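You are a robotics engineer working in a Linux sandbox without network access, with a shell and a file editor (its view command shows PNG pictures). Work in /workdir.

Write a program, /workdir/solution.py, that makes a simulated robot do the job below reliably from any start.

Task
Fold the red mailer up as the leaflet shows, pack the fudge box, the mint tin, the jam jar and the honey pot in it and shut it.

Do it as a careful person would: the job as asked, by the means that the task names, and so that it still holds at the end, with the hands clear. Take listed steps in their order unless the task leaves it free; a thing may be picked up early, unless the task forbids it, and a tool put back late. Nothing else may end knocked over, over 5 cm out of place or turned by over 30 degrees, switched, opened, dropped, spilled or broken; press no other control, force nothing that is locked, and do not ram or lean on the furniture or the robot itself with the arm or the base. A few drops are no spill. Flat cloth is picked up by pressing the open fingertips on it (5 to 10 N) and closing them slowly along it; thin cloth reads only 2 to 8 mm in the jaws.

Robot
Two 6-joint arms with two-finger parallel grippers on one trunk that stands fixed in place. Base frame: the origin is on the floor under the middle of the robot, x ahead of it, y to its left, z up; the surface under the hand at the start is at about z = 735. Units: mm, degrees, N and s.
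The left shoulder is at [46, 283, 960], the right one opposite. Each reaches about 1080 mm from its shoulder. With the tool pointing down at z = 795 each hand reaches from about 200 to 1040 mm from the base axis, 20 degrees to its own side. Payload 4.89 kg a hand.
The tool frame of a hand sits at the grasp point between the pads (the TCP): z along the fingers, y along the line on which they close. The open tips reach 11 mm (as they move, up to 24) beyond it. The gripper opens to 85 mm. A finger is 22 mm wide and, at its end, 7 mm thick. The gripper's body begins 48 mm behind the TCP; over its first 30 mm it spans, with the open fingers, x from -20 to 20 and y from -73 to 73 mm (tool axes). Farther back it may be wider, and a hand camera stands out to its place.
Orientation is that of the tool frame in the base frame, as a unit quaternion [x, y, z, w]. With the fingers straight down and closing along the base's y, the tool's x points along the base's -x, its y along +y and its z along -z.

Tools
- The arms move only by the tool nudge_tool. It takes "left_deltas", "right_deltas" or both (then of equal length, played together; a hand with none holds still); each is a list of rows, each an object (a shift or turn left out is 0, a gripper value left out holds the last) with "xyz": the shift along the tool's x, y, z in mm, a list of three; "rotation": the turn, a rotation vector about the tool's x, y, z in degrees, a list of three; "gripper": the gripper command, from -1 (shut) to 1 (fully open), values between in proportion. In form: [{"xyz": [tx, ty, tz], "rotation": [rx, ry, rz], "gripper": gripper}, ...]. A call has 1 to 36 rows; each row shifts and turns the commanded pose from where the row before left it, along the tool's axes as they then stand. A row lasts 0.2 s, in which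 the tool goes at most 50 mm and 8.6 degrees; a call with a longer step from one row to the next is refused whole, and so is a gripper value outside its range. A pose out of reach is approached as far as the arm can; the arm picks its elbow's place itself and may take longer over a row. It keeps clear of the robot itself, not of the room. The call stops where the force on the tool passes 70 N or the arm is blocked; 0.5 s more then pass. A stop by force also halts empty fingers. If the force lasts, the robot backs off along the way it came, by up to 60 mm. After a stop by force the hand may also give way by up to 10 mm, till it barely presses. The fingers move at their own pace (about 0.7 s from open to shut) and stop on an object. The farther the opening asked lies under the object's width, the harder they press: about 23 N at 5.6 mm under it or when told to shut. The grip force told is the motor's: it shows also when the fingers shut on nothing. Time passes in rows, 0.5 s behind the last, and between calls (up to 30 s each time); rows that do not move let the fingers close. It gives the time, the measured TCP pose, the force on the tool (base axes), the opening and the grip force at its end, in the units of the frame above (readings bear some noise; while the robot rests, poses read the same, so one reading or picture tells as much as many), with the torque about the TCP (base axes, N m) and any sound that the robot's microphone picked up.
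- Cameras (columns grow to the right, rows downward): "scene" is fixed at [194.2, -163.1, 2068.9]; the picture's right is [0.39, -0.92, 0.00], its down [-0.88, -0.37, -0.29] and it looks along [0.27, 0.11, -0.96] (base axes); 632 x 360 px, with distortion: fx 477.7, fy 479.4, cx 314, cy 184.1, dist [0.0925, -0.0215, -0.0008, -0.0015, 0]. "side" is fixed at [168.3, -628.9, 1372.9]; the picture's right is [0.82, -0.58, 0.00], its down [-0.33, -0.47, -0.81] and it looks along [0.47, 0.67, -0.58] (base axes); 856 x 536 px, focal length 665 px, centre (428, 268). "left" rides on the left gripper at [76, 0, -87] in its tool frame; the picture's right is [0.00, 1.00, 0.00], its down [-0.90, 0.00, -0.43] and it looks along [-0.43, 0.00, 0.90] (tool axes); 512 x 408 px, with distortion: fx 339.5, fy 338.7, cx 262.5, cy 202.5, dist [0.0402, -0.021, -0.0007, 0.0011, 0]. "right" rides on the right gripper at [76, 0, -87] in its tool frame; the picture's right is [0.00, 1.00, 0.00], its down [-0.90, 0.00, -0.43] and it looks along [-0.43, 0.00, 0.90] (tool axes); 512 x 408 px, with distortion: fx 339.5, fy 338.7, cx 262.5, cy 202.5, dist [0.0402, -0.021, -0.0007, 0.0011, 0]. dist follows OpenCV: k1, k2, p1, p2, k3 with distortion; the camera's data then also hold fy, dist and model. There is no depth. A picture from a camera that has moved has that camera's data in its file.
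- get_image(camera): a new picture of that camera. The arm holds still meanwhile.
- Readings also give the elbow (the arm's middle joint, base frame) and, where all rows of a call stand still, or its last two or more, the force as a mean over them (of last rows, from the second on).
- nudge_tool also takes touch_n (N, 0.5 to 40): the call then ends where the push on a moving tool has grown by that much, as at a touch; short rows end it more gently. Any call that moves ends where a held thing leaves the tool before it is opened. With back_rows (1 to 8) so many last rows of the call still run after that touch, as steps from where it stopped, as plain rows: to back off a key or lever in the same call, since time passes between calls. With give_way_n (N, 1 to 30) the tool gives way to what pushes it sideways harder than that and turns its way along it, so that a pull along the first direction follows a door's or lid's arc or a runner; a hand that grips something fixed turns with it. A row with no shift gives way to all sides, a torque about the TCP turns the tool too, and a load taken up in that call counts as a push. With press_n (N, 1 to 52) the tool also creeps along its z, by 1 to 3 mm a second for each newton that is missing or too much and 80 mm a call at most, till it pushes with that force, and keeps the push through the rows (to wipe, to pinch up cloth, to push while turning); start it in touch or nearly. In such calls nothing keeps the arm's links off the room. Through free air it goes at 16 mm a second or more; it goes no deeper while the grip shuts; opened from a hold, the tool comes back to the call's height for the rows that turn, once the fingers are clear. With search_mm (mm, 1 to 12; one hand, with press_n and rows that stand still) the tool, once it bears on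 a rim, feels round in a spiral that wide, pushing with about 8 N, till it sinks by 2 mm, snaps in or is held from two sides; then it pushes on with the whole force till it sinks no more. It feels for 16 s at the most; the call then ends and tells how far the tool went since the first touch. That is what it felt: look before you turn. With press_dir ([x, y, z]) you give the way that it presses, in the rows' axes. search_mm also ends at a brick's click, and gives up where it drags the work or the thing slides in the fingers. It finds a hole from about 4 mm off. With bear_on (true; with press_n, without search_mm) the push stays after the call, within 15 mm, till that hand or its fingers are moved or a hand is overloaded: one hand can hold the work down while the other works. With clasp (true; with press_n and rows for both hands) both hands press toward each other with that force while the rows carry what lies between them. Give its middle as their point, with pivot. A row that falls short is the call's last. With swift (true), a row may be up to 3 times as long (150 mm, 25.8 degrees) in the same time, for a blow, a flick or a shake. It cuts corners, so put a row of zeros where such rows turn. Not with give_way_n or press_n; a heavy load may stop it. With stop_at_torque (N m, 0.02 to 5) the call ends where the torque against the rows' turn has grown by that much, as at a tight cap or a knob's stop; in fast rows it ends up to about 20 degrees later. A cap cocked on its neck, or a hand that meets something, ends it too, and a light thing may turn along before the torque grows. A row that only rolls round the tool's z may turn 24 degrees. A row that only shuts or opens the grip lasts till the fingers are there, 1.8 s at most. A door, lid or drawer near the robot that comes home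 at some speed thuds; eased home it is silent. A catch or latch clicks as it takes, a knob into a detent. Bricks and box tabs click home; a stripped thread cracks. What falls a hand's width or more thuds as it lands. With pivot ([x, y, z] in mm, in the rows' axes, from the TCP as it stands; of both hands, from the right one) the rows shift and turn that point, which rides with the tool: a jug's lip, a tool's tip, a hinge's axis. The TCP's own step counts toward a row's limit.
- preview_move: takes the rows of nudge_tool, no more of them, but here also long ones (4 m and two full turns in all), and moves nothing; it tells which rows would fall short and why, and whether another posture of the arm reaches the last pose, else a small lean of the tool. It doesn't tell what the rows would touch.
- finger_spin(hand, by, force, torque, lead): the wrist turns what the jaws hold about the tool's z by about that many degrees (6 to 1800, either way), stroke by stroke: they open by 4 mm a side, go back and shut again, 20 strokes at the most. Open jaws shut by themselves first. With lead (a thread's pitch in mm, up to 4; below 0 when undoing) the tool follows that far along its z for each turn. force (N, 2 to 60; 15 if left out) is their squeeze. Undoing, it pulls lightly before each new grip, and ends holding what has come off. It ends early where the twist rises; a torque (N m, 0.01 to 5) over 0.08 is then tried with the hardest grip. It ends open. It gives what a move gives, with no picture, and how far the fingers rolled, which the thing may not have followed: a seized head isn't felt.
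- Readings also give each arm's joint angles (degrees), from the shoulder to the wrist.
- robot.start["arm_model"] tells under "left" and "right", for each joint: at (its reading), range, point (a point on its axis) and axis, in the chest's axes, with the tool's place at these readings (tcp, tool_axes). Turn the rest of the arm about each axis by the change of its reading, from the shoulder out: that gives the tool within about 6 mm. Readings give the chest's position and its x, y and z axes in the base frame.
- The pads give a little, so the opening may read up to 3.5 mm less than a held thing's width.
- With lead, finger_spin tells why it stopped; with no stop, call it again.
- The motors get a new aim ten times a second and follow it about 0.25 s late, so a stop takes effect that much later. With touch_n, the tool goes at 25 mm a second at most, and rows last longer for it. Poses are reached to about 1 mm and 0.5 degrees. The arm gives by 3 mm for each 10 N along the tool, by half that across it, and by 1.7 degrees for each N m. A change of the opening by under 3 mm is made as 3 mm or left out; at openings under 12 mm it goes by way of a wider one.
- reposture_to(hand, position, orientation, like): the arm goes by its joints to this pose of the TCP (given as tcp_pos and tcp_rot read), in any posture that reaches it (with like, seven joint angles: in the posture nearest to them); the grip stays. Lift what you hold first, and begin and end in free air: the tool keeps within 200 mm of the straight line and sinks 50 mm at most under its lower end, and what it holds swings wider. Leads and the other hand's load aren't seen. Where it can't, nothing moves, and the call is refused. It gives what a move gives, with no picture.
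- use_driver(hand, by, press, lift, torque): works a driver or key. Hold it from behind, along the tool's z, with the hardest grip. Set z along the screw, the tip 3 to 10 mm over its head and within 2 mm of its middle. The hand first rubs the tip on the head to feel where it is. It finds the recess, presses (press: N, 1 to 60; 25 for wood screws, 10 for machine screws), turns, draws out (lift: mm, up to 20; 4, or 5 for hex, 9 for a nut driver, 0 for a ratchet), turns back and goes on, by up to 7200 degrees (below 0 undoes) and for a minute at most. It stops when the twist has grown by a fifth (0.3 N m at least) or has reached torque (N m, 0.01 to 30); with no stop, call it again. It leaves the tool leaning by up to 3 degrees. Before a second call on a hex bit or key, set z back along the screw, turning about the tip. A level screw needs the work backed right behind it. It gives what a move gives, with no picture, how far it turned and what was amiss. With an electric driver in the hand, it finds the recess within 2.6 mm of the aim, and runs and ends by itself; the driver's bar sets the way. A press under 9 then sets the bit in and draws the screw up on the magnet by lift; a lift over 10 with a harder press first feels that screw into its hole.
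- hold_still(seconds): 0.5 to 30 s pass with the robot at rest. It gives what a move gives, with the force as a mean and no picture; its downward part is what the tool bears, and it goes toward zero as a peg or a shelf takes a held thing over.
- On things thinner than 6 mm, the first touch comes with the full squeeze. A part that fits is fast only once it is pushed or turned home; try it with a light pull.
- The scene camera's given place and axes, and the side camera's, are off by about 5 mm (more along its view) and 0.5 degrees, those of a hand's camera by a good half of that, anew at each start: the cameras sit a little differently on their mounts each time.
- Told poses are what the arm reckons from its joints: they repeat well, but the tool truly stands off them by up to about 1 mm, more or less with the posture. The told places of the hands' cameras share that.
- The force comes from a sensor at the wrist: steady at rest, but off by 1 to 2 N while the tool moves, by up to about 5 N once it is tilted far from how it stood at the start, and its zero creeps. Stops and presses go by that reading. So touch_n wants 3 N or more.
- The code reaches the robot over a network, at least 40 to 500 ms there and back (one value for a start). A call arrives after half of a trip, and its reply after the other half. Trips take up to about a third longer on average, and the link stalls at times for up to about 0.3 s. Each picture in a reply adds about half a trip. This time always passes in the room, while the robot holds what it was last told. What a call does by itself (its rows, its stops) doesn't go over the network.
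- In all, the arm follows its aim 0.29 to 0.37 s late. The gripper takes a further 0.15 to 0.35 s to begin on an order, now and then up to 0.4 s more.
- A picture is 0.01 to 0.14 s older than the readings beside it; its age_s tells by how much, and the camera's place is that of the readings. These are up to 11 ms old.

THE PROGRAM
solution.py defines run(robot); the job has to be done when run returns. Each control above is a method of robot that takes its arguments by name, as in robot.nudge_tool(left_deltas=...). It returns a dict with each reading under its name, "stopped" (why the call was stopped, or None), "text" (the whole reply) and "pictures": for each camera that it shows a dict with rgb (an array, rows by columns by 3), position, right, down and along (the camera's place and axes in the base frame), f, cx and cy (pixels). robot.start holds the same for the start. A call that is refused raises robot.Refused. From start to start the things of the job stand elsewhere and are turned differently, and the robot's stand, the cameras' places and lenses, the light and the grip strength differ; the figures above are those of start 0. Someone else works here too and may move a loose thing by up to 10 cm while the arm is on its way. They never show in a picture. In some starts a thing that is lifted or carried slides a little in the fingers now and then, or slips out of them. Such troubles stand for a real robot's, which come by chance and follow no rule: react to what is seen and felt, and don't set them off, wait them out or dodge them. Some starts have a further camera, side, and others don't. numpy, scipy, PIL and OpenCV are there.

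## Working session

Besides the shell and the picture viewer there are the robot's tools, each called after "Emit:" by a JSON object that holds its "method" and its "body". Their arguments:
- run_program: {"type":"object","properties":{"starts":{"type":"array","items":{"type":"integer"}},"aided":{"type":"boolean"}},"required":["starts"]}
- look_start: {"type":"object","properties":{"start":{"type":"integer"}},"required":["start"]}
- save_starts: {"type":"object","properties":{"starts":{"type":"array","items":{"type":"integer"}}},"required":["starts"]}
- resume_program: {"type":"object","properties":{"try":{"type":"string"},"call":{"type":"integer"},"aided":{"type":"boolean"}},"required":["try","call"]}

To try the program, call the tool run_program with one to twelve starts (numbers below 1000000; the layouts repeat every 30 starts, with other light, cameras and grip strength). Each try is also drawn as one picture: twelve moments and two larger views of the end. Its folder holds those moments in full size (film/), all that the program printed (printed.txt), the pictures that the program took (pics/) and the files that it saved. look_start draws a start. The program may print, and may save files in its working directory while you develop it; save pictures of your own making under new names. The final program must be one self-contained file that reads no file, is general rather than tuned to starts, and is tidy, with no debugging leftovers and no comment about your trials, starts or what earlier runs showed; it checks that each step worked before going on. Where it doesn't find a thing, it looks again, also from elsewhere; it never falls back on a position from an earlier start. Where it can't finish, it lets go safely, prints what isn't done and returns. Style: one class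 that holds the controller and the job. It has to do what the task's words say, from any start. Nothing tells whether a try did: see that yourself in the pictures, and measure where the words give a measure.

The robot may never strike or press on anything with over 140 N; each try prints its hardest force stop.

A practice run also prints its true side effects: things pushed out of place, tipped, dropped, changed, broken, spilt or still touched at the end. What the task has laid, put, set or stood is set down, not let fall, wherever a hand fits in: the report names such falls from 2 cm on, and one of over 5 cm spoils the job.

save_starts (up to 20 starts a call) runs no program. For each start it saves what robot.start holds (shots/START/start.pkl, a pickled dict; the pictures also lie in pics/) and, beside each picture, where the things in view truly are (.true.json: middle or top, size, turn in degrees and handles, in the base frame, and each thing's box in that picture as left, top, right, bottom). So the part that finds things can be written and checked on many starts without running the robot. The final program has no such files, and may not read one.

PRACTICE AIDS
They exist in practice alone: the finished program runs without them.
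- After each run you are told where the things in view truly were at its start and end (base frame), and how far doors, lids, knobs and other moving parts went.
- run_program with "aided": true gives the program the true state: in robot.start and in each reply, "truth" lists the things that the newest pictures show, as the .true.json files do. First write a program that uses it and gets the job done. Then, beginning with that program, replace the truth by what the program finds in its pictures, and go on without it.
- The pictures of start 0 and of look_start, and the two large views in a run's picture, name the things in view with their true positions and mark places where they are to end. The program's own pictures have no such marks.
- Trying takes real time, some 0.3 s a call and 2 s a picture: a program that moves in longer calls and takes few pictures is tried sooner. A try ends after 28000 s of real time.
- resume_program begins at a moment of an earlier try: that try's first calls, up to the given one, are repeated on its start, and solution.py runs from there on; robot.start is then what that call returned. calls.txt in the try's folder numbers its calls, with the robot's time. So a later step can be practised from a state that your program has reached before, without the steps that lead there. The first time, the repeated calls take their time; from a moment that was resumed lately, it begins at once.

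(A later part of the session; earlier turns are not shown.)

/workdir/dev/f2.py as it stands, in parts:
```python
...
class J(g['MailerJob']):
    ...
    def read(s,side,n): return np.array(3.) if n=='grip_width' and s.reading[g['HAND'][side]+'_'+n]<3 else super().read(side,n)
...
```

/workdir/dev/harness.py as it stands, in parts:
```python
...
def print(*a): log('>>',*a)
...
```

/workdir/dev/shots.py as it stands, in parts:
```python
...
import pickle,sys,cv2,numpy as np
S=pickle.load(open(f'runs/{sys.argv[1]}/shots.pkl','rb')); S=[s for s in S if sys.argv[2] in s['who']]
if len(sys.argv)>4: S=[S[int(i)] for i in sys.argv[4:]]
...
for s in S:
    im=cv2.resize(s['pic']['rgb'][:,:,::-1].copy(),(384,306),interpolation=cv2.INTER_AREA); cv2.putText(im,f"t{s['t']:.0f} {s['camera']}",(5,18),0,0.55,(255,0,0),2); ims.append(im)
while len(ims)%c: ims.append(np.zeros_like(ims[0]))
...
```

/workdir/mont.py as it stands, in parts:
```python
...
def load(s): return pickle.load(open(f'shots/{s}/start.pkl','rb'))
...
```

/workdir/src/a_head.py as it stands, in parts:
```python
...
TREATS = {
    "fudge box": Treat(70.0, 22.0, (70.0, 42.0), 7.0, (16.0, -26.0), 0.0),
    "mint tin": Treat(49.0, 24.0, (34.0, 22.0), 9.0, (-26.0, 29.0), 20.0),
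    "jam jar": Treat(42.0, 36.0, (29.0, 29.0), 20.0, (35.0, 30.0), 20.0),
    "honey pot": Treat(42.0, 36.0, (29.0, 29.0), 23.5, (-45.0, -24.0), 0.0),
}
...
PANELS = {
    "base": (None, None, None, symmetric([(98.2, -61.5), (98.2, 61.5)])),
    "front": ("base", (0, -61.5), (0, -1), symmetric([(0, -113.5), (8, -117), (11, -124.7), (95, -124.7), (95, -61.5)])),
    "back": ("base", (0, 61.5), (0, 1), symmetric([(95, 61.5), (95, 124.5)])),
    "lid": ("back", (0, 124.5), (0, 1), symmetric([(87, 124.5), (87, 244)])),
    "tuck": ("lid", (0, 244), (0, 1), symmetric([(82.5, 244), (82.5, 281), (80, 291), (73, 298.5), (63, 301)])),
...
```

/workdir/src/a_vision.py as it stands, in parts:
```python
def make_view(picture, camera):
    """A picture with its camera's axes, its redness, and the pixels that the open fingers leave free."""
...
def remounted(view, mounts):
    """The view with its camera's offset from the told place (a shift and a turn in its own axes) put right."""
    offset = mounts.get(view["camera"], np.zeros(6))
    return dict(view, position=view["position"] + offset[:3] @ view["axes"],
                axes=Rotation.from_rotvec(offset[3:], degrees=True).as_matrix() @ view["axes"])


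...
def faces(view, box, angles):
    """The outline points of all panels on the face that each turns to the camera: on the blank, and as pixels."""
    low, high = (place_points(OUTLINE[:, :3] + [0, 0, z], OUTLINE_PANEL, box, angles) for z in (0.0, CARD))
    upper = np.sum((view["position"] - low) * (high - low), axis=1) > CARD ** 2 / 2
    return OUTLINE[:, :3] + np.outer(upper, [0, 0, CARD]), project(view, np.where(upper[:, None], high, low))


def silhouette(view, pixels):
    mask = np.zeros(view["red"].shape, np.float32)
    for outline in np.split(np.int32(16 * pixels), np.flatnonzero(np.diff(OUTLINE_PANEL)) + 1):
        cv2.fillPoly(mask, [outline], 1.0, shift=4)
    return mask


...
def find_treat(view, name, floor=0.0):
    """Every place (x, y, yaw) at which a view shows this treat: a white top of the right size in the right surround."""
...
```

View /workdir/v1.png

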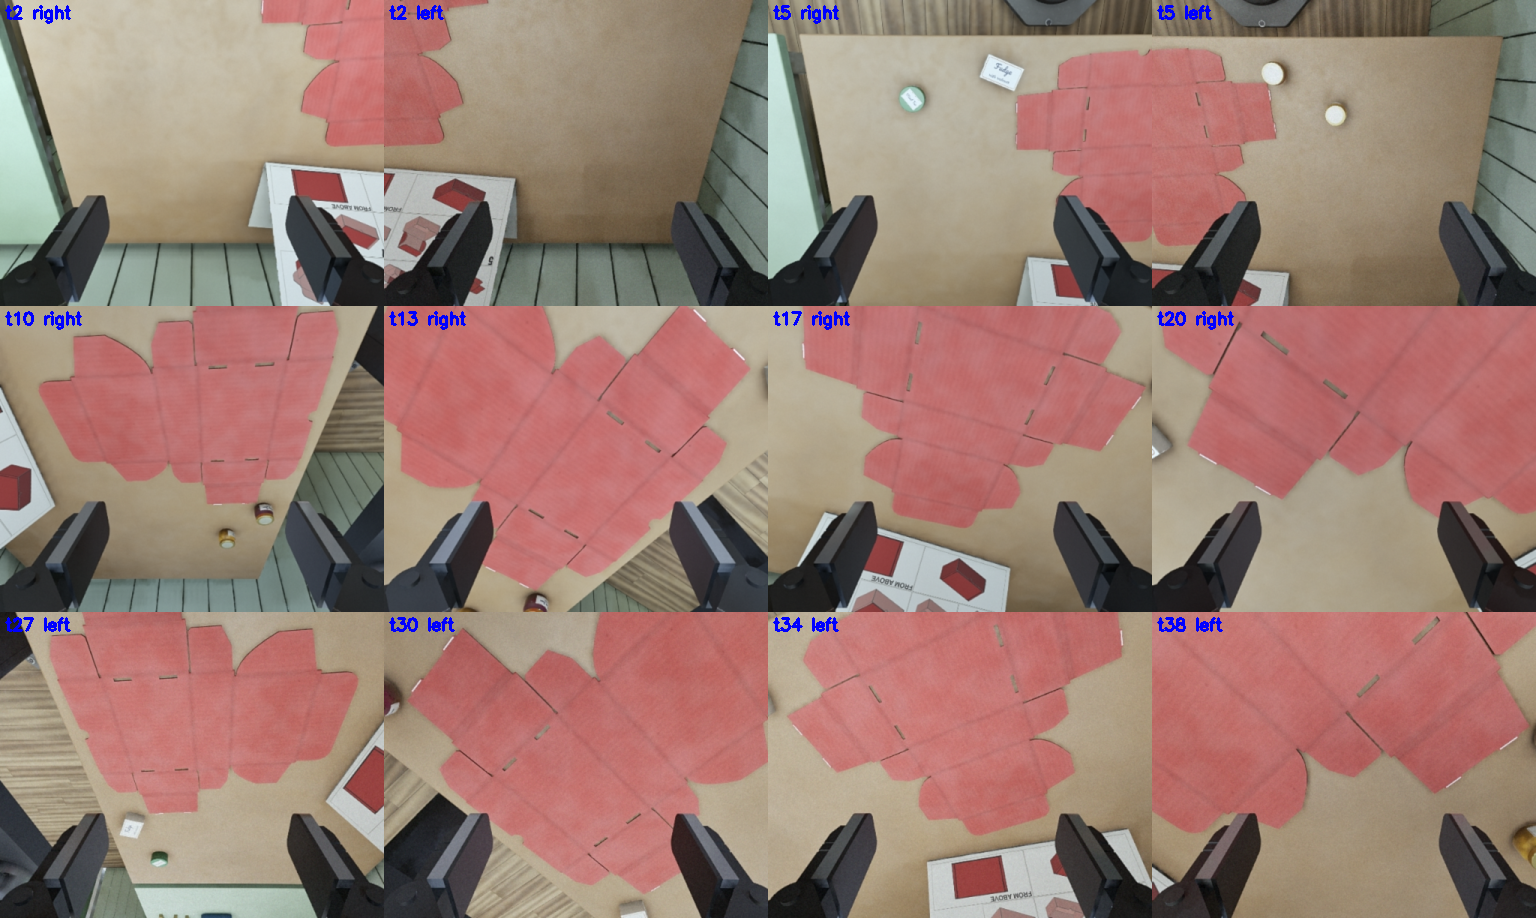

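```bash
cd /workdir && ls -d runs/05[6-9]* runs/06* | tr '\n' ' ' | sed 's/runs\///g'; cat > dev/col.py <<'E'
import pickle,sys,numpy as np,time,glob,json
exec(open('src/a_head.py').read()+open('src/a_vision.py').read())
A=dict.fromkeys(PANELS,0.); D={}
def add(key,views,box):
    card=[];tab=[]
    for v in views:
        m=silhouette(v,faces(v,box,A)[1]); fr=v['free']>0; rgb=cv2.blur(v['rgb'],(3,3))
        card.append(rgb[(cv2.erode(m,np.ones((17,17)))>0)&fr][::37]); tab.append(rgb[(cv2.dilate(m,np.ones((41,41)))>0)&(cv2.dilate(m,np.ones((21,21)))==0)&fr][::11])
    D[key]=(np.concatenate(card),np.concatenate(tab))
for r in sorted(glob.glob('runs/059*')+glob.glob('runs/06*')):
    S=pickle.load(open(r+'/shots.pkl','rb'))[:12]; m=[t for s in S for t in s['truth'] if t['name']=='red mailer'][0]
    for cam in('left','right'): add((r[5:].split('start')[1],cam),[make_view(s['pic'],cam) for s in S if s['camera']==cam],np.r_[m['centre'][:2],m['yaw']])
pickle.dump(D,open('/tmp/col.pkl','wb'))
E
python3 dev/col.py; python3 - <<'E'
import pickle,numpy as np
D=pickle.load(open('/tmp/col.pkl','rb')); np.set_printoptions(suppress=True,precision=2,linewidth=200)
print(len(D))
for name,f in {'R-1.48G':lambda c:c@[1,-1.48,0],'R-2G+B':lambda c:c@[1,-2,1],'R-1.7G+.5B':lambda c:c@[1,-1.7,.5],'R-1.85G+.7B':lambda c:c@[1,-1.85,.7],'R-2.1G+B':lambda c:c@[1,-2.1,1],'R-2.5G+1.5B':lambda c:c@[1,-2.5,1.5]}.items():
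    lo=sorted((round(float(np.percentile(f(c),4))),k[0]) for k,(c,t) in D.items()); hi=sorted(((round(float(np.percentile(f(t),88))),k[0]) for k,(c,t) in D.items()),reverse=True)
    print(name,'card low',lo[:5],'table high',hi[:5])
for k in [k for k in D if k[0] in('47','56','0','55')]: print(k,np.median(D[k][0],0),np.median(D[k][1],0))
E
```

```text
056_start23 057_start23 058_start12 058_start18 058_start2 058_start4 059_start0 059_start1 059_start10 059_start11 059_start13 059_start14 059_start3 059_start5 059_start6 059_start7 059_start8 059_start9 060_start0 060_start1 060_start18 060_start3 060_start5 060_start7 061_start33 061_start34 061_start35 061_start40 061_start43 061_start47 061_start48 061_start51 061_start55 061_start56 061_start58 061_start59 50
R-1.48G card low [(9, '47'), (13, '47'), (16, '35'), (25, '18'), (29, '9')] table high [(-9, '55'), (-12, '56'), (-13, '59'), (-13, '59'), (-13, '33')]
R-2G+B card low [(61, '11'), (62, '11'), (63, '51'), (64, '56'), (65, '9')] table high [(5, '10'), (4, '59'), (4, '56'), (4, '55'), (4, '33')]
R-1.7G+.5B card low [(43, '47'), (47, '47'), (49, '35'), (50, '11'), (51, '11')] table high [(1, '55'), (-1, '56'), (-1, '33'), (-1, '10'), (-2, '59')]
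R-1.85G+.7B card low [(49, '47'), (53, '11'), (53, '35'), (53, '47'), (54, '11')] table high [(-1, '55'), (-2, '59'), (-2, '56'), (-2, '33'), (-2, '10')]
R-2.1G+B card low [(54, '11'), (54, '47'), (56, '11'), (56, '51'), (57, '35')] table high [(-5, '55'), (-5, '10'), (-6, '59'), (-6, '59'), (-6, '56')]
R-2.5G+1.5B card low [(59, '11'), (59, '51'), (60, '11'), (60, '56'), (61, '8')] table high [(-9, '59'), (-9, '59'), (-9, '10'), (-9, '0'), (-10, '56')]
('0', 'left') [173.33  85.56  81.78] [154.67 131.33 105.56]
('0', 'right') [169.    78.44  75.44] [150.   123.33  98.22]
('47', 'left') [191.56 113.89 110.67] [174.78 160.11 136.56]
('47', 'right') [189.67 111.89 111.56] [174.   162.56 139.94]
('55', 'left') [174.78  77.33  66.  ] [154.44 121.22  86.89]
('55', 'right') [154.44  63.44  52.78] [135.22 100.89  69.44]
('56', 'left') [154.89  71.44  62.56] [132.67 107.78  78.33]
('56', 'right') [154.89  65.11  56.44] [134.56 102.56  72.89]
```

```bash
cd /workdir && python3 - <<'E'
import pickle,cv2,numpy as np
def get(r,f,idx): 
    S=[s for s in pickle.load(open(f'runs/{r}/shots.pkl','rb')) if f in s['who']]; return [cv2.resize(S[i]['pic']['rgb'][:,:,::-1].copy(),(400,319),interpolation=cv2.INTER_AREA) for i in idx]
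cv2.imwrite('v0.png',np.vstack([np.hstack(get('061_start56','find_things',range(4))),np.hstack(get('061_start55','shut',[6,7])+get('061_start55','look_inside',[2,3])),np.hstack(get('061_start48','shut',[6,7])+get('061_start48','look_inside',[1,3]))]))
E
```

```text
Traceback (most recent call last):
  File "<stdin>", line 4, in <module>
  File "<stdin>", line 3, in get
IndexError: list index out of range
```

View /workdir/v0.png

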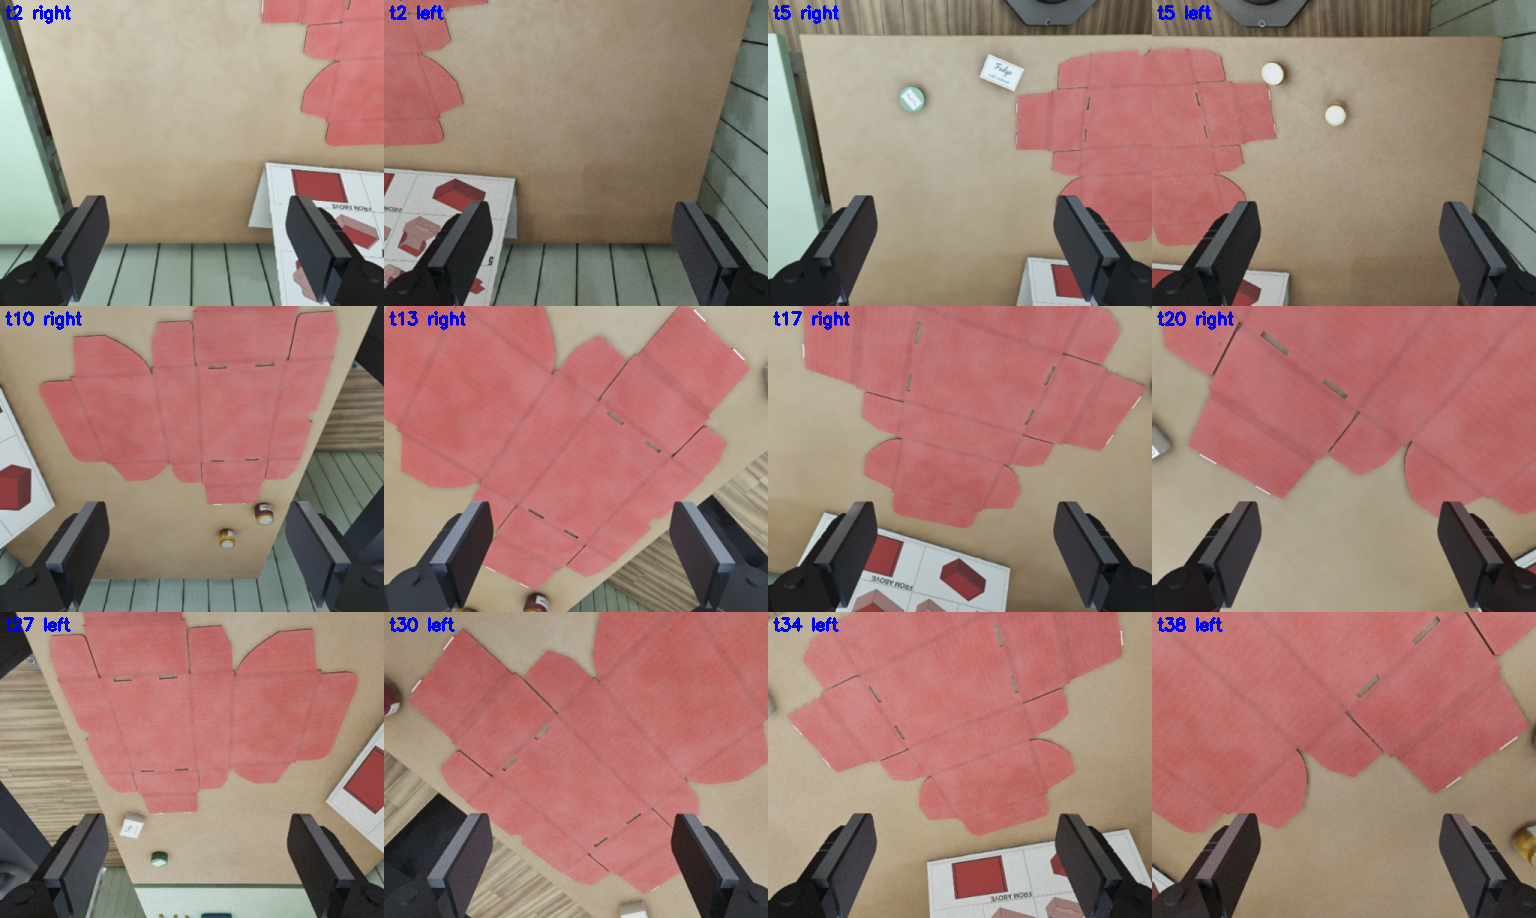

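```bash
cd /workdir && python3 - <<'E'
import pickle,cv2,numpy as np
def get(r,f,idx): 
    S=[s for s in pickle.load(open(f'runs/{r}/shots.pkl','rb')) if f in s['who']]; return [cv2.resize(S[i]['pic']['rgb'][:,:,::-1].copy(),(400,319),interpolation=cv2.INTER_AREA) for i in idx]
cv2.imwrite('v0.png',np.vstack([np.hstack(get('061_start56','find_things',range(4))),np.hstack(get('061_start55','inspect',[-6,-5])+get('061_start55','look_inside',[2,3])),np.hstack(get('061_start48','inspect',[-2,-1])+get('061_start48','look_inside',[1,3]))]))
E
```

```text
(no output)
```

View /workdir/v0.png

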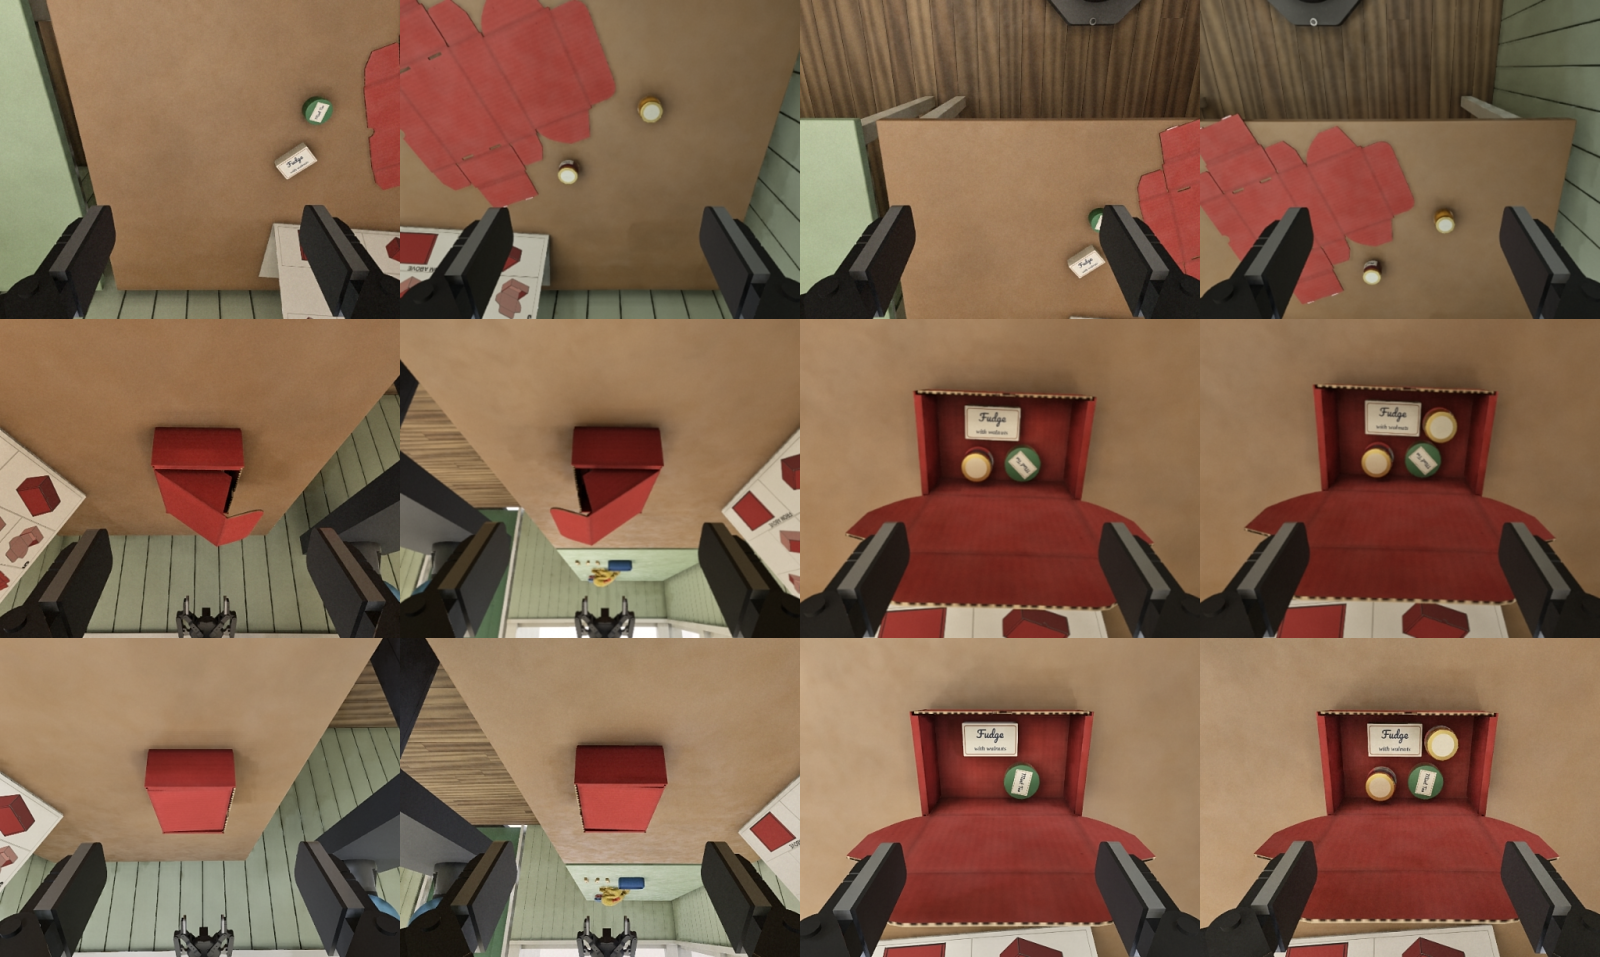

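```bash
cd /workdir && head -8 runs/061_start51/mylog.txt | cut -c1-150; head -9 runs/061_start34/mylog.txt | cut -c1-150; cat > dev/v4.py <<'E'
import pickle,sys,numpy as np
exec(open('src/a_head.py').read()+open('src/a_vision.py').read()); np.set_printoptions(suppress=True,precision=0,linewidth=200)
S=pickle.load(open(f'runs/{sys.argv[1]}/shots.pkl','rb'))[int(sys.argv[2]):int(sys.argv[3])]; ims=[]
for s in S:
    v=remounted(make_view(s['pic'],s['camera']),s['mounts']); print(round(s['t']),s['camera'],s['who'][:2],{n[:4]:[p[:2].round().tolist() for p in P] for n in TREATS for P in [find_treat(v,n)] if P})
    im=cv2.resize(s['pic']['rgb'][:,:,::-1].copy(),(384,306),interpolation=cv2.INTER_AREA); cv2.putText(im,f"t{s['t']:.0f} {s['camera']}",(5,18),0,0.55,(255,0,0),2); ims.append(im)
while len(ims)%4: ims.append(np.zeros_like(ims[0]))
cv2.imwrite('v0.png',np.vstack([np.hstack(ims[i:i+4]) for i in range(0,len(ims),4)]))
E
python3 dev/v4.py 061_start34 16 24; python3 dev/v4.py 061_start51 16 24
```

```text
----------- 12:01:49
   t64 c32 picked honey pot [537.  183.9 180. ] true [536.0, 183.0, 753.0] yaw 0 w 38.9
   t89 c45 picked jam jar [427.6 145.6 135. ] true [426.0, 145.0, 753.0] yaw 0 w 38.9
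== t104 c53 blank box[573.2 -69.  -68.5] err[ 0.2  1.  -0.5] tilt0 [218 246]/[218 247] 
!! c66 clear_way > shift_treat > pick > pick > seek > look
>> Backing off: stopped in row 11 (left hand): the arm was blocked (forearm on something outside); the commanded pose is now the measured one
== t143 c72 blank box[573.  -69.1 -68.5] err[-0.   0.9 -0.5] tilt0 [218 248]/[218 248] 
!! c85 clear_way > shift_treat > pick > pick > seek > look
----------- 12:01:48
   t54 c32 picked honey pot [534.3 309.3  90. ] true [533.0, 309.0, 753.0] yaw 0 w 38.3
   t78 c45 picked jam jar [433.2 237.9  90. ] true [433.0, 235.0, 753.0] yaw 0 w 38.3
== t92 c53 blank box[672.8 -15.9  59.5] err[-0.2  0.1 -0.5] tilt0 [216 247]/[220 251] 
== t108 c62 blank box[548.1 -64.6  -9.4] err[-0.9  0.4 -0.4] tilt0 [251 224]/[251 224] 
!! c67 clear_way > shift_treat > pick > pick > seek > look
>> Backing off: stopped in row 10 (left hand): the arm was blocked (forearm on something outside); the commanded pose is now the measured one
== t128 c73 blank box[548.3 -64.5  -9.4] err[-0.7  0.5 -0.4] tilt0 [249 226]/[249 227] 
!! c78 clear_way > shift_treat > pick > pick > seek > look
92 right ['side_views', 'find_blank'] {}
92 left ['side_views', 'find_blank'] {}
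95 right ['slide_blank', 'act'] {}
95 left ['slide_blank', 'act'] {}
108 right ['side_views', 'find_blank'] {}
108 left ['side_views', 'find_blank'] {'jam ': [[339.0, 115.0]]}
112 left ['seek', 'pick'] {}
114 left ['seek', 'pick'] {}
104 right ['side_views', 'find_blank'] {'jam ': [[386.0, -139.0]]}
104 left ['side_views', 'find_blank'] {}
109 right ['seek', 'pick'] {}
112 right ['seek', 'pick'] {}
115 right ['seek', 'pick'] {'fudg': [[491.0, -488.0]], 'mint': [[568.0, -406.0]]}
120 right ['seek', 'pick'] {}
123 right ['seek', 'pick'] {'mint': [[568.0, -406.0]]}
127 right ['seek', 'pick'] {'mint': [[568.0, -406.0]]}
```

```bash
cd /workdir && wc -l src/* && cat src/a_head.py
```

```text
  148 src/a_head.py
  216 src/a_vision.py
  150 src/b_motion.py
  120 src/d_look.py
   95 src/d_slide.py
  252 src/e_fold.py
  118 src/f_pack.py
   61 src/g_shut.py
   66 src/h_job.py
    4 src/z_run.py
 1230 total
"""Fold the red mailer, pack the four treats in it and shut it.

Mailer frame: the origin is on the table under the middle of the base, x runs to
the robot's right along the box, y towards the lid and z up. Motions are written
for the right hand and mirrored in x for the left one.
"""
import re
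from collections import namedtuple
from contextlib import suppress

import cv2
import numpy as np
from scipy.spatial import cKDTree
from scipy.spatial.transform import Rotation

RIGHT, LEFT = 1, -1
HAND = {RIGHT: "right", LEFT: "left"}
POINTING_DOWN = np.diag([-1.0, 1.0, -1.0])
HAND_CAMERA, SIGHT = np.array([76.0, 0.0, -87.0]), 17.0
TABLE, CARD, FINGER = 735.0, 3.0, 7.5
HALF_LENGTH, HALF_DEPTH, WALL = 98.0, 61.5, 63.5
BLANK_MIDDLE = np.array([0.0, 65.0, 0.0])
# The hand's yaw, the tilt and length of its line of sight, and how far to its own side it aims.
CALIBRATION_VIEWS = [(90, 35, 430, 0), (130, 16, 330, 60), (20, 25, 400, 0), (-50, 16, 260, 110)]
# Pairs of opposite corners by which the flat blank can be slid.
CAGE_CORNERS = [(far, near) for far in ((82.5, 301.0), (229.5, 57.0)) for near in ((-229.5, -57.0), (-152.5, -121.5))]

# Treat: its width in the jaws, its height, the size of the white on its top, how high the fingertips hold it,
# its place in the box and the hand's lean.
Treat = namedtuple("Treat", "width height label grip place lean")
TREATS = {
    "fudge box": Treat(70.0, 22.0, (70.0, 42.0), 7.0, (16.0, -26.0), 0.0),
    "mint tin": Treat(49.0, 24.0, (34.0, 22.0), 9.0, (-26.0, 29.0), 20.0),
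    "jam jar": Treat(42.0, 36.0, (29.0, 29.0), 20.0, (35.0, 30.0), 20.0),
    "honey pot": Treat(42.0, 36.0, (29.0, 29.0), 23.5, (-45.0, -24.0), 0.0),
}
# Fit: the mailer's pose and folds, the cameras' offsets, and for each view the edge points confirmed and expected.
Fit = namedtuple("Fit", "box angles mounts confirmed expected")


def symmetric(half):
    return half + [(-x, y) for x, y in half[::-1]]


# Panel: its parent, a point on its crease, the direction in which it leaves the crease, and its outline.
PANELS = {
    "base": (None, None, None, symmetric([(98.2, -61.5), (98.2, 61.5)])),
    "front": ("base", (0, -61.5), (0, -1), symmetric([(0, -113.5), (8, -117), (11, -124.7), (95, -124.7), (95, -61.5)])),
    "back": ("base", (0, 61.5), (0, 1), symmetric([(95, 61.5), (95, 124.5)])),
    "lid": ("back", (0, 124.5), (0, 1), symmetric([(87, 124.5), (87, 244)])),
    "tuck": ("lid", (0, 244), (0, 1), symmetric([(82.5, 244), (82.5, 281), (80, 291), (73, 298.5), (63, 301)])),
}
SIDE_PANELS = {
    "front ear": ("front", 95.0, [(95, -64), (150, -64), (152.5, -67), (152.5, -106), (127, -121), (95, -123)]),
    "back ear": ("back", 95.0, [(95, 123), (127, 121), (152.5, 106), (152.5, 67), (150, 64), (95, 64)]),
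    "wing": ("lid", 87.0, [(87, 239), (141.3, 218.6), (141.3, 177), (131.3, 161), (117, 141.5), (100.7, 129), (87, 127)]),
    "outer": ("base", 98.2, [(98.2, 63), (161.3, 63), (161.3, -63), (98.2, -63)]),
    "top": ("outer", 161.3, [(161.3, 58.5), (168.1, 58.5), (168.1, -58.5), (161.3, -58.5)]),
    "inner": ("top", 168.1, [(168.1, 58.5), (229.5, 56), (229.5, -56), (168.1, -58.5)]),
}
PANELS.update({(name, side): ((parent, side) if parent in SIDE_PANELS else parent, (side * crease, 0), (side, 0),
                              [(side * x, y) for x, y in outline[::side]])
               for name, (parent, crease, outline) in SIDE_PANELS.items() for side in HAND})


class Trouble(Exception):
    """A motion or a step did not work."""


class OutOfReach(Trouble):
    """A hand fell short of its aim."""


def sind(angle):
    return np.sin(np.radians(angle))


def cosd(angle):
    return np.cos(np.radians(angle))


def wrap(angle):
    return (angle + 180.0) % 360.0 - 180.0


def turn_z(angle):
    c, s = cosd(angle), sind(angle)
    return np.array([[c, -s, 0.0], [s, c, 0.0], [0.0, 0.0, 1.0]])


def placed(points, pose):
    """Base-frame x and y of mailer-frame points, the mailer lying at `pose`."""
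    return np.asarray(points) @ turn_z(pose[2])[:2, :2].T + pose[:2]


def attitude(lean, yaw):
    """Tool axes of a hand turned by yaw about the vertical, its wrist leaning towards `lean`."""
    swing = Rotation.from_rotvec(np.radians([-lean[1], lean[0], 0.0])).as_matrix()
    return swing @ turn_z(yaw) @ POINTING_DOWN


def gap(points, others):
    """The least distance between two sets of points."""
    return np.linalg.norm(points[:, None] - others[None], axis=2).min(initial=np.inf)


def arm_span(side, spots):
    """How far spots lie from the upright axis of an arm."""
    return np.linalg.norm(np.asarray(spots)[..., :2] - [60.0, -420.0 * side], axis=-1)


def tip_reach(width):
    """How far the fingertips stand beyond the TCP at this opening."""
    return np.sqrt(57.5 ** 2 - (width / 2 - 5.5) ** 2) - 33.0


def panel_frames(angles):
    """For each panel, the rotation and shift that take its points on the flat blank to where the folds put them."""
    frames = {"base": (np.eye(3), np.zeros(3))}
    for name, (parent, crease, outward, _) in PANELS.items():
        if parent:
            cross = np.array([[0, 0, -outward[0]], [0, 0, -outward[1]], [*outward, 0]], float)
            angle = angles.get(name, 0.0)
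            fold = np.eye(3) + sind(angle) * cross + (1.0 - cosd(angle)) * cross @ cross
            pivot = np.array([*crease, CARD / 2])
            turn, shift = frames[parent]
            frames[name] = (turn @ fold, turn @ (pivot - fold @ pivot) + shift)
    return frames


def outline_points():
    """Points along each panel's outline, with the outline's direction and outward normal (none at the corners)."""
    points, panels = [], []
    for number, (*_, outline) in enumerate(PANELS.values()):
        corners = np.c_[outline, np.zeros(len(outline))]
        sense = np.sign(np.cross(corners, np.roll(corners, -1, axis=0))[:, 2].sum())
        for start, end in zip(corners, np.roll(corners, -1, axis=0)):
            length = np.linalg.norm(end - start)
            along = (end - start) / max(length, 1e-9)
            points += [np.r_[start, np.zeros(6)]] + [np.r_[start + part * along, along, sense * np.cross(along, [0, 0, 1])]
                                                     for part in np.arange(4.0, length - 3.0, 6.0)]
        panels += [number] * (len(points) - len(panels))
    return np.array(points), np.array(panels)


OUTLINE, OUTLINE_PANEL = outline_points()
```

```bash
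cd /workdir && cat src/a_vision.py
```

```text
def make_view(picture, camera):
    """A picture with its camera's axes, its redness, and the pixels that the open fingers leave free."""
    view = dict(picture, camera=camera, axes=np.array([picture["right"], picture["down"], picture["along"]], float))
    view["rgb"] = picture["rgb"].astype(np.float32)
    view["redness"] = view["rgb"] @ np.float32([1.0, -1.48, 0.0])
    rows, columns = np.indices(view["redness"].shape)
    across, down = np.abs(columns - picture["cx"]) / picture["f"], (rows - picture["cy"]) / picture["f"]
    fingers = (down > 0.11) & (across > 0.32 + 0.5 * np.maximum(down - 0.3, 0.0)) & (camera in HAND.values())
    view["free"] = np.float32(~fingers)
    view["red"] = np.where(view["redness"] > 8.0, 1, -1).astype(np.float32) * view["free"]
    return view


def remounted(view, mounts):
    """The view with its camera's offset from the told place (a shift and a turn in its own axes) put right."""
    offset = mounts.get(view["camera"], np.zeros(6))
    return dict(view, position=view["position"] + offset[:3] @ view["axes"],
                axes=Rotation.from_rotvec(offset[3:], degrees=True).as_matrix() @ view["axes"])


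def project(view, points):
    local = (points - view["position"]) @ view["axes"].T
    x, y = np.moveaxis(local[..., :2] / np.maximum(local[..., 2:], 1.0), -1, 0)
    k1, k2, p1, p2, k3 = view.get("dist", np.zeros(5))
    square = np.minimum(x * x + y * y, 1.5)
    radial = 1.0 + square * (k1 + square * (k2 + square * k3)) + 2.0 * (p1 * y + p2 * x)
    return np.stack([view["f"] * (x * radial + p2 * square) + view["cx"],
                     view.get("fy", view["f"]) * (y * radial + p1 * square) + view["cy"]], -1).clip(-5000, 5000)


def sample(image, pixels):
    return cv2.remap(image, np.float32(pixels), None, cv2.INTER_LINEAR)


def grid(xs, ys, height):
    return np.stack(np.broadcast_arrays(xs[None, :], ys[:, None], TABLE + height), -1)


def place_points(points, panels, box, angles):
    """Base-frame places of points on the flat blank; `panels` numbers the panel of each."""
    turns, shifts = (np.array(part)[panels] for part in zip(*panel_frames(angles).values()))
    return (np.einsum("nij,nj->ni", turns, points) + shifts) @ turn_z(box[2]).T + [box[0], box[1], TABLE]


def faces(view, box, angles):
    """The outline points of all panels on the face that each turns to the camera: on the blank, and as pixels."""
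    low, high = (place_points(OUTLINE[:, :3] + [0, 0, z], OUTLINE_PANEL, box, angles) for z in (0.0, CARD))
    upper = np.sum((view["position"] - low) * (high - low), axis=1) > CARD ** 2 / 2
    return OUTLINE[:, :3] + np.outer(upper, [0, 0, CARD]), project(view, np.where(upper[:, None], high, low))


def silhouette(view, pixels):
    mask = np.zeros(view["red"].shape, np.float32)
    for outline in np.split(np.int32(16 * pixels), np.flatnonzero(np.diff(OUTLINE_PANEL)) + 1):
        cv2.fillPoly(mask, [outline], 1.0, shift=4)
    return mask


def find_edges(view, box, angles, reach):
    """Where the red ends near the model's silhouette: the model's points, their panels, pixels and normals."""
    flat, pixels = faces(view, box, angles)
    along, outward = (project(view, place_points(flat + OUTLINE[:, part], OUTLINE_PANEL, box, angles)) - pixels
                      for part in (slice(3, 6), slice(6, 9)))
    normals = along[:, ::-1] * [1, -1] / np.maximum(np.linalg.norm(along, axis=1, keepdims=True), 1e-9)
    normals *= np.sign(np.sum(normals * outward, axis=1, keepdims=True))
    steps = np.arange(-reach - 3.0, reach + 3.1, 0.5)
    lines = pixels[:, None] + steps[:, None] * normals[:, None]
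    model = sample(silhouette(view, pixels), lines)
    usable = ((model[:, (steps >= 2.0) & (steps <= 5.0)].max(axis=1) < 0.5)
              & (model[:, (steps <= -2.0) & (steps >= -4.0)].min(axis=1) > 0.5)
              & (sample(view["free"], lines).min(axis=1) > 0.99))
    profile = sample(view["redness"], lines)
    inside, middle, outside = profile[:, :-12], profile[:, 6:-6], profile[:, 12:]
    level = middle - (inside + outside) / 2
    crossing = (level[:, :-1] >= 0) & (level[:, 1:] < 0) & (inside[:, 1:] > 14.0) & (outside[:, 1:] < 4.0)
    offsets = steps[6:-7] + 0.5 * level[:, :-1] / np.maximum(level[:, :-1] - level[:, 1:], 1e-6)
    offsets = np.take_along_axis(offsets, np.where(crossing, np.abs(offsets), 99.0).argmin(axis=1)[:, None], 1)
    found = usable & crossing.any(axis=1)
    return (flat[found], OUTLINE_PANEL[found], (pixels + offsets * normals)[found], normals[found]), usable.sum()


def fit_mailer(views, box, angles, loose=(), cameras=()):
    """Fit the mailer's pose, its `loose` folds and the mounts of `cameras` to the edges of the red."""
    values = prior = np.r_[box, [angles.get(name, 0.0) for name in loose], np.zeros(6 * len(cameras))]
    spread = np.r_[20.0, 20.0, 5.0, [6.0] * len(loose), [2.0, 2.0, 4.0, 0.25, 0.25, 0.25] * len(cameras)]

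    def unpack(values):
        return (values[:3], {**angles, **dict(zip(loose, values[3:]))},
                dict(zip(cameras, values[3 + len(loose):].reshape(-1, 6))))

    def misses(values):
        pose, folds, mounts = unpack(values)
        return [np.sum((project(remounted(view, mounts), place_points(flat, panels, pose, folds)) - pixels) * normals, 1)
                for view, (flat, panels, pixels, normals) in zip(views, edges)]

    for reach in (14, 8, 4, 3):
        pose, folds, mounts = unpack(values)
        edges, expected = zip(*(find_edges(remounted(view, mounts), pose, folds, reach) for view in views))
        for _ in range(3):
            miss = np.concatenate(misses(values))
            slopes = np.array([np.concatenate(misses(values + change)) - miss for change in 0.02 * np.eye(len(values))]) / 0.02
            weighted = slopes / (1.0 + (miss / (0.2 * reach)) ** 2)
            values = values - np.linalg.solve(weighted @ slopes.T + np.diag(spread ** -2),
                                              weighted @ miss + (values - prior) / spread ** 2)
    return Fit(*unpack(values), np.array([np.sum(np.abs(miss) < 1.5) for miss in misses(values)]), np.array(expected))


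def scan_mailer(views, box, angles, wanted, roam):
    """A rough pose and rough folds: each value in turn is set to where the model covers the red best.

    A fold in `wanted` is tried from its last angle to its wanted range, the pose up to `roam` mm away.
    """
    def cover(state):
        pose = np.array([state[axis] for axis in range(3)])
        return sum(np.sum(silhouette(view, faces(view, pose, state)[1]) * view["red"]) for view in views)

    spans = {axis: box[axis] + np.array([-part, part]) * roam for axis, part in enumerate((1.0, 1.0, 0.3)) if roam}
    spans.update({name: (min(angles[name] - 10.0, low), max(angles[name] + 10.0, high)) for name, (low, high) in wanted.items()})
    state = likely = {**angles, **dict(enumerate(box)), **{name: np.mean(limits) for name, limits in wanted.items()}}
    for _ in range(3 if roam else 2):
        for key, span in spans.items():
            state = {**state, key: max(np.linspace(*span, 35),
                                       key=lambda value: cover({**state, key: value}) - 2.0 * abs(value - likely[key]))}
    return np.array([state[axis] for axis in range(3)]), {name: state[name] for name in PANELS}


def search_blank(views):
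    """The rough pose of the flat blank: its shape is tried at all places and turns on a map of the red."""
    xs, ys = np.arange(150.0, 1100.0, 5.0), np.arange(-600.0, 600.0, 5.0)
    red = np.sign(sum(sample(view["red"], project(view, grid(xs, ys, CARD))) for view in views))
    trials = []
    for heading in range(0, 360, 3):
        shape = np.zeros((113, 113), np.float32)
        for *_, outline in PANELS.values():
            corners = (np.array(outline) - BLANK_MIDDLE[:2]) @ turn_z(heading)[:2, :2].T / 5.0 + 56
            cv2.fillPoly(shape, [np.int32(16 * corners)], 1.0, shift=4)
        score = cv2.filter2D(red, -1, 2.0 * shape - cv2.dilate(shape, np.ones((7, 7))), borderType=cv2.BORDER_CONSTANT)
        row, column = np.unravel_index(score.argmax(), score.shape)
        trials.append((score.max(), *([xs[column], ys[row]] - (turn_z(heading) @ BLANK_MIDDLE)[:2]), wrap(heading)))
    return np.array(max(trials)[1:])


def find_table_edge(views):
    """The base x of the table's front edge: the line along y at which the colour jumps throughout."""
    xs, ys = np.arange(235.0, 560.0), np.arange(-480.0, 481.0, 8.0)
    jumps, counts = 0.0, 10.0
    for view in views:
        pixels = project(view, grid(xs, ys, 0.0))
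        colour = np.log(cv2.blur(sample(view["rgb"], pixels), (3, 1)) + 10.0)
        free = sample(view["free"], pixels) > 0.99
        seen = free[:, 10:] & free[:, :-10]
        jumps += np.sum(seen * np.minimum(np.linalg.norm(colour[:, 8:-2] - colour[:, 2:-8], axis=2), 0.25), axis=0)
        counts += seen.sum(axis=0)
    return float(xs[5 + (jumps / counts).argmax()])


def relative_colour(view):
    """The logarithm of each pixel's colour, taken against that of the table."""
    rgb = view["rgb"] + 5.0
    tan = (view["red"] < 0) & (rgb[..., 2] < 0.82 * rgb[..., 0]) & (rgb[..., 0] > 70.0)
    return np.log(rgb / np.median(rgb[tan] if tan.any() else rgb.reshape(-1, 3), axis=0))


def find_leaflet(views, edge):
    """The base x at which the free table ends: where a broad band of white begins behind the work."""
    xs, ys = np.arange(edge + 330.0, edge + 600.0, 2.0), np.arange(-330.0, 331.0, 5.0)
    white = np.zeros((len(ys), len(xs)), bool)
    for view in views:
        pixels = project(view, grid(xs, ys, 0.0))
        red, _, blue = np.moveaxis(sample(relative_colour(view), pixels), -1, 0)
        white |= (blue - red > 0.17) & (blue > -0.1) & (sample(view["free"], pixels) > 0.99)
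    return float(xs[np.argmax(np.r_[white.sum(axis=0)[:-1] > 20, True])])


def find_treat(view, name, floor=0.0):
    """Every place (x, y, yaw) at which a view shows this treat: a white top of the right size in the right surround."""
    treat, colour = TREATS[name], relative_colour(view)
    xs, ys = (np.arange(-450.0, 450.0) + middle for middle in view["position"][:2] + 250.0 * view["axes"][2, :2])
    pixels = project(view, grid(xs, ys, floor + treat.height))
    red, green, blue = np.moveaxis(sample(colour, pixels), -1, 0)
    if name == "fudge box":
        # Its sides are white too: the footprint is what looks white both at its top and near its foot.
        foot = sample(colour, project(view, grid(xs, ys, floor + 9.0)))
        white = (blue - red > 0.17) & (blue > -0.5) & (foot[..., 2] - foot[..., 0] > 0.17)
    else:
        white = (blue - red > 0.25) & (blue > np.maximum(cv2.dilate(blue, np.ones((21, 21))) - 0.3, -0.3))
    free = sample(view["free"], pixels)
    places = []
    for contour in cv2.findContours(cv2.morphologyEx(np.uint8(white), cv2.MORPH_CLOSE, np.ones((3, 3))),
                                    cv2.RETR_EXTERNAL, cv2.CHAIN_APPROX_SIMPLE)[0]:
        _, size, yaw = cv2.minAreaRect(contour)
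        hull = cv2.convexHull(contour)
        if np.abs(np.sort(size)[::-1] + 1.0 - treat.label).max() > 7.0 or cv2.contourArea(hull) < 0.72 * np.prod(size):
            continue
        blob = cv2.fillPoly(np.zeros(white.shape, np.uint8), [hull], 1)
        distance = cv2.distanceTransform(1 - blob, cv2.DIST_L2, 3)
        ring, surround = (distance > 2.0) & (distance < 5.0), (distance > 16.0) & (distance < 20.0)
        rows, columns = np.nonzero(blob)
        spot = np.array([xs[0] + columns.mean(), ys[0] + rows.mean()])
        if free[ring].min() < 0.5 or np.mean(blue[surround] - red[surround] > 0.2) > 0.5:
            continue
        if (np.median(green[ring] - red[ring]) > 0.22) != (name == "mint tin"):
            continue
        if name in ("fudge box", "mint tin") or shows_jam(view, colour, spot, floor) == (name == "jam jar"):
            places.append(np.r_[spot, yaw + 90.0 * (size[0] < size[1])])
    return places


def shows_jam(view, colour, spot, floor):
    """Whether the side of a jar is dark red rather than amber."""
    towards = np.degrees(np.arctan2(*(view["position"][:2] - spot)[::-1])) + np.arange(-60.0, 61.0, 6.0)
    side = np.stack(np.broadcast_arrays(spot[0] + 20.0 * cosd(towards), spot[1] + 20.0 * sind(towards),
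                                        TABLE + floor + np.arange(17.0, 27.0)[:, None]), -1)
    return bool(np.mean(sample(colour, project(view, side)) @ [1.0, -2.0, 1.0]) > -0.03)
```

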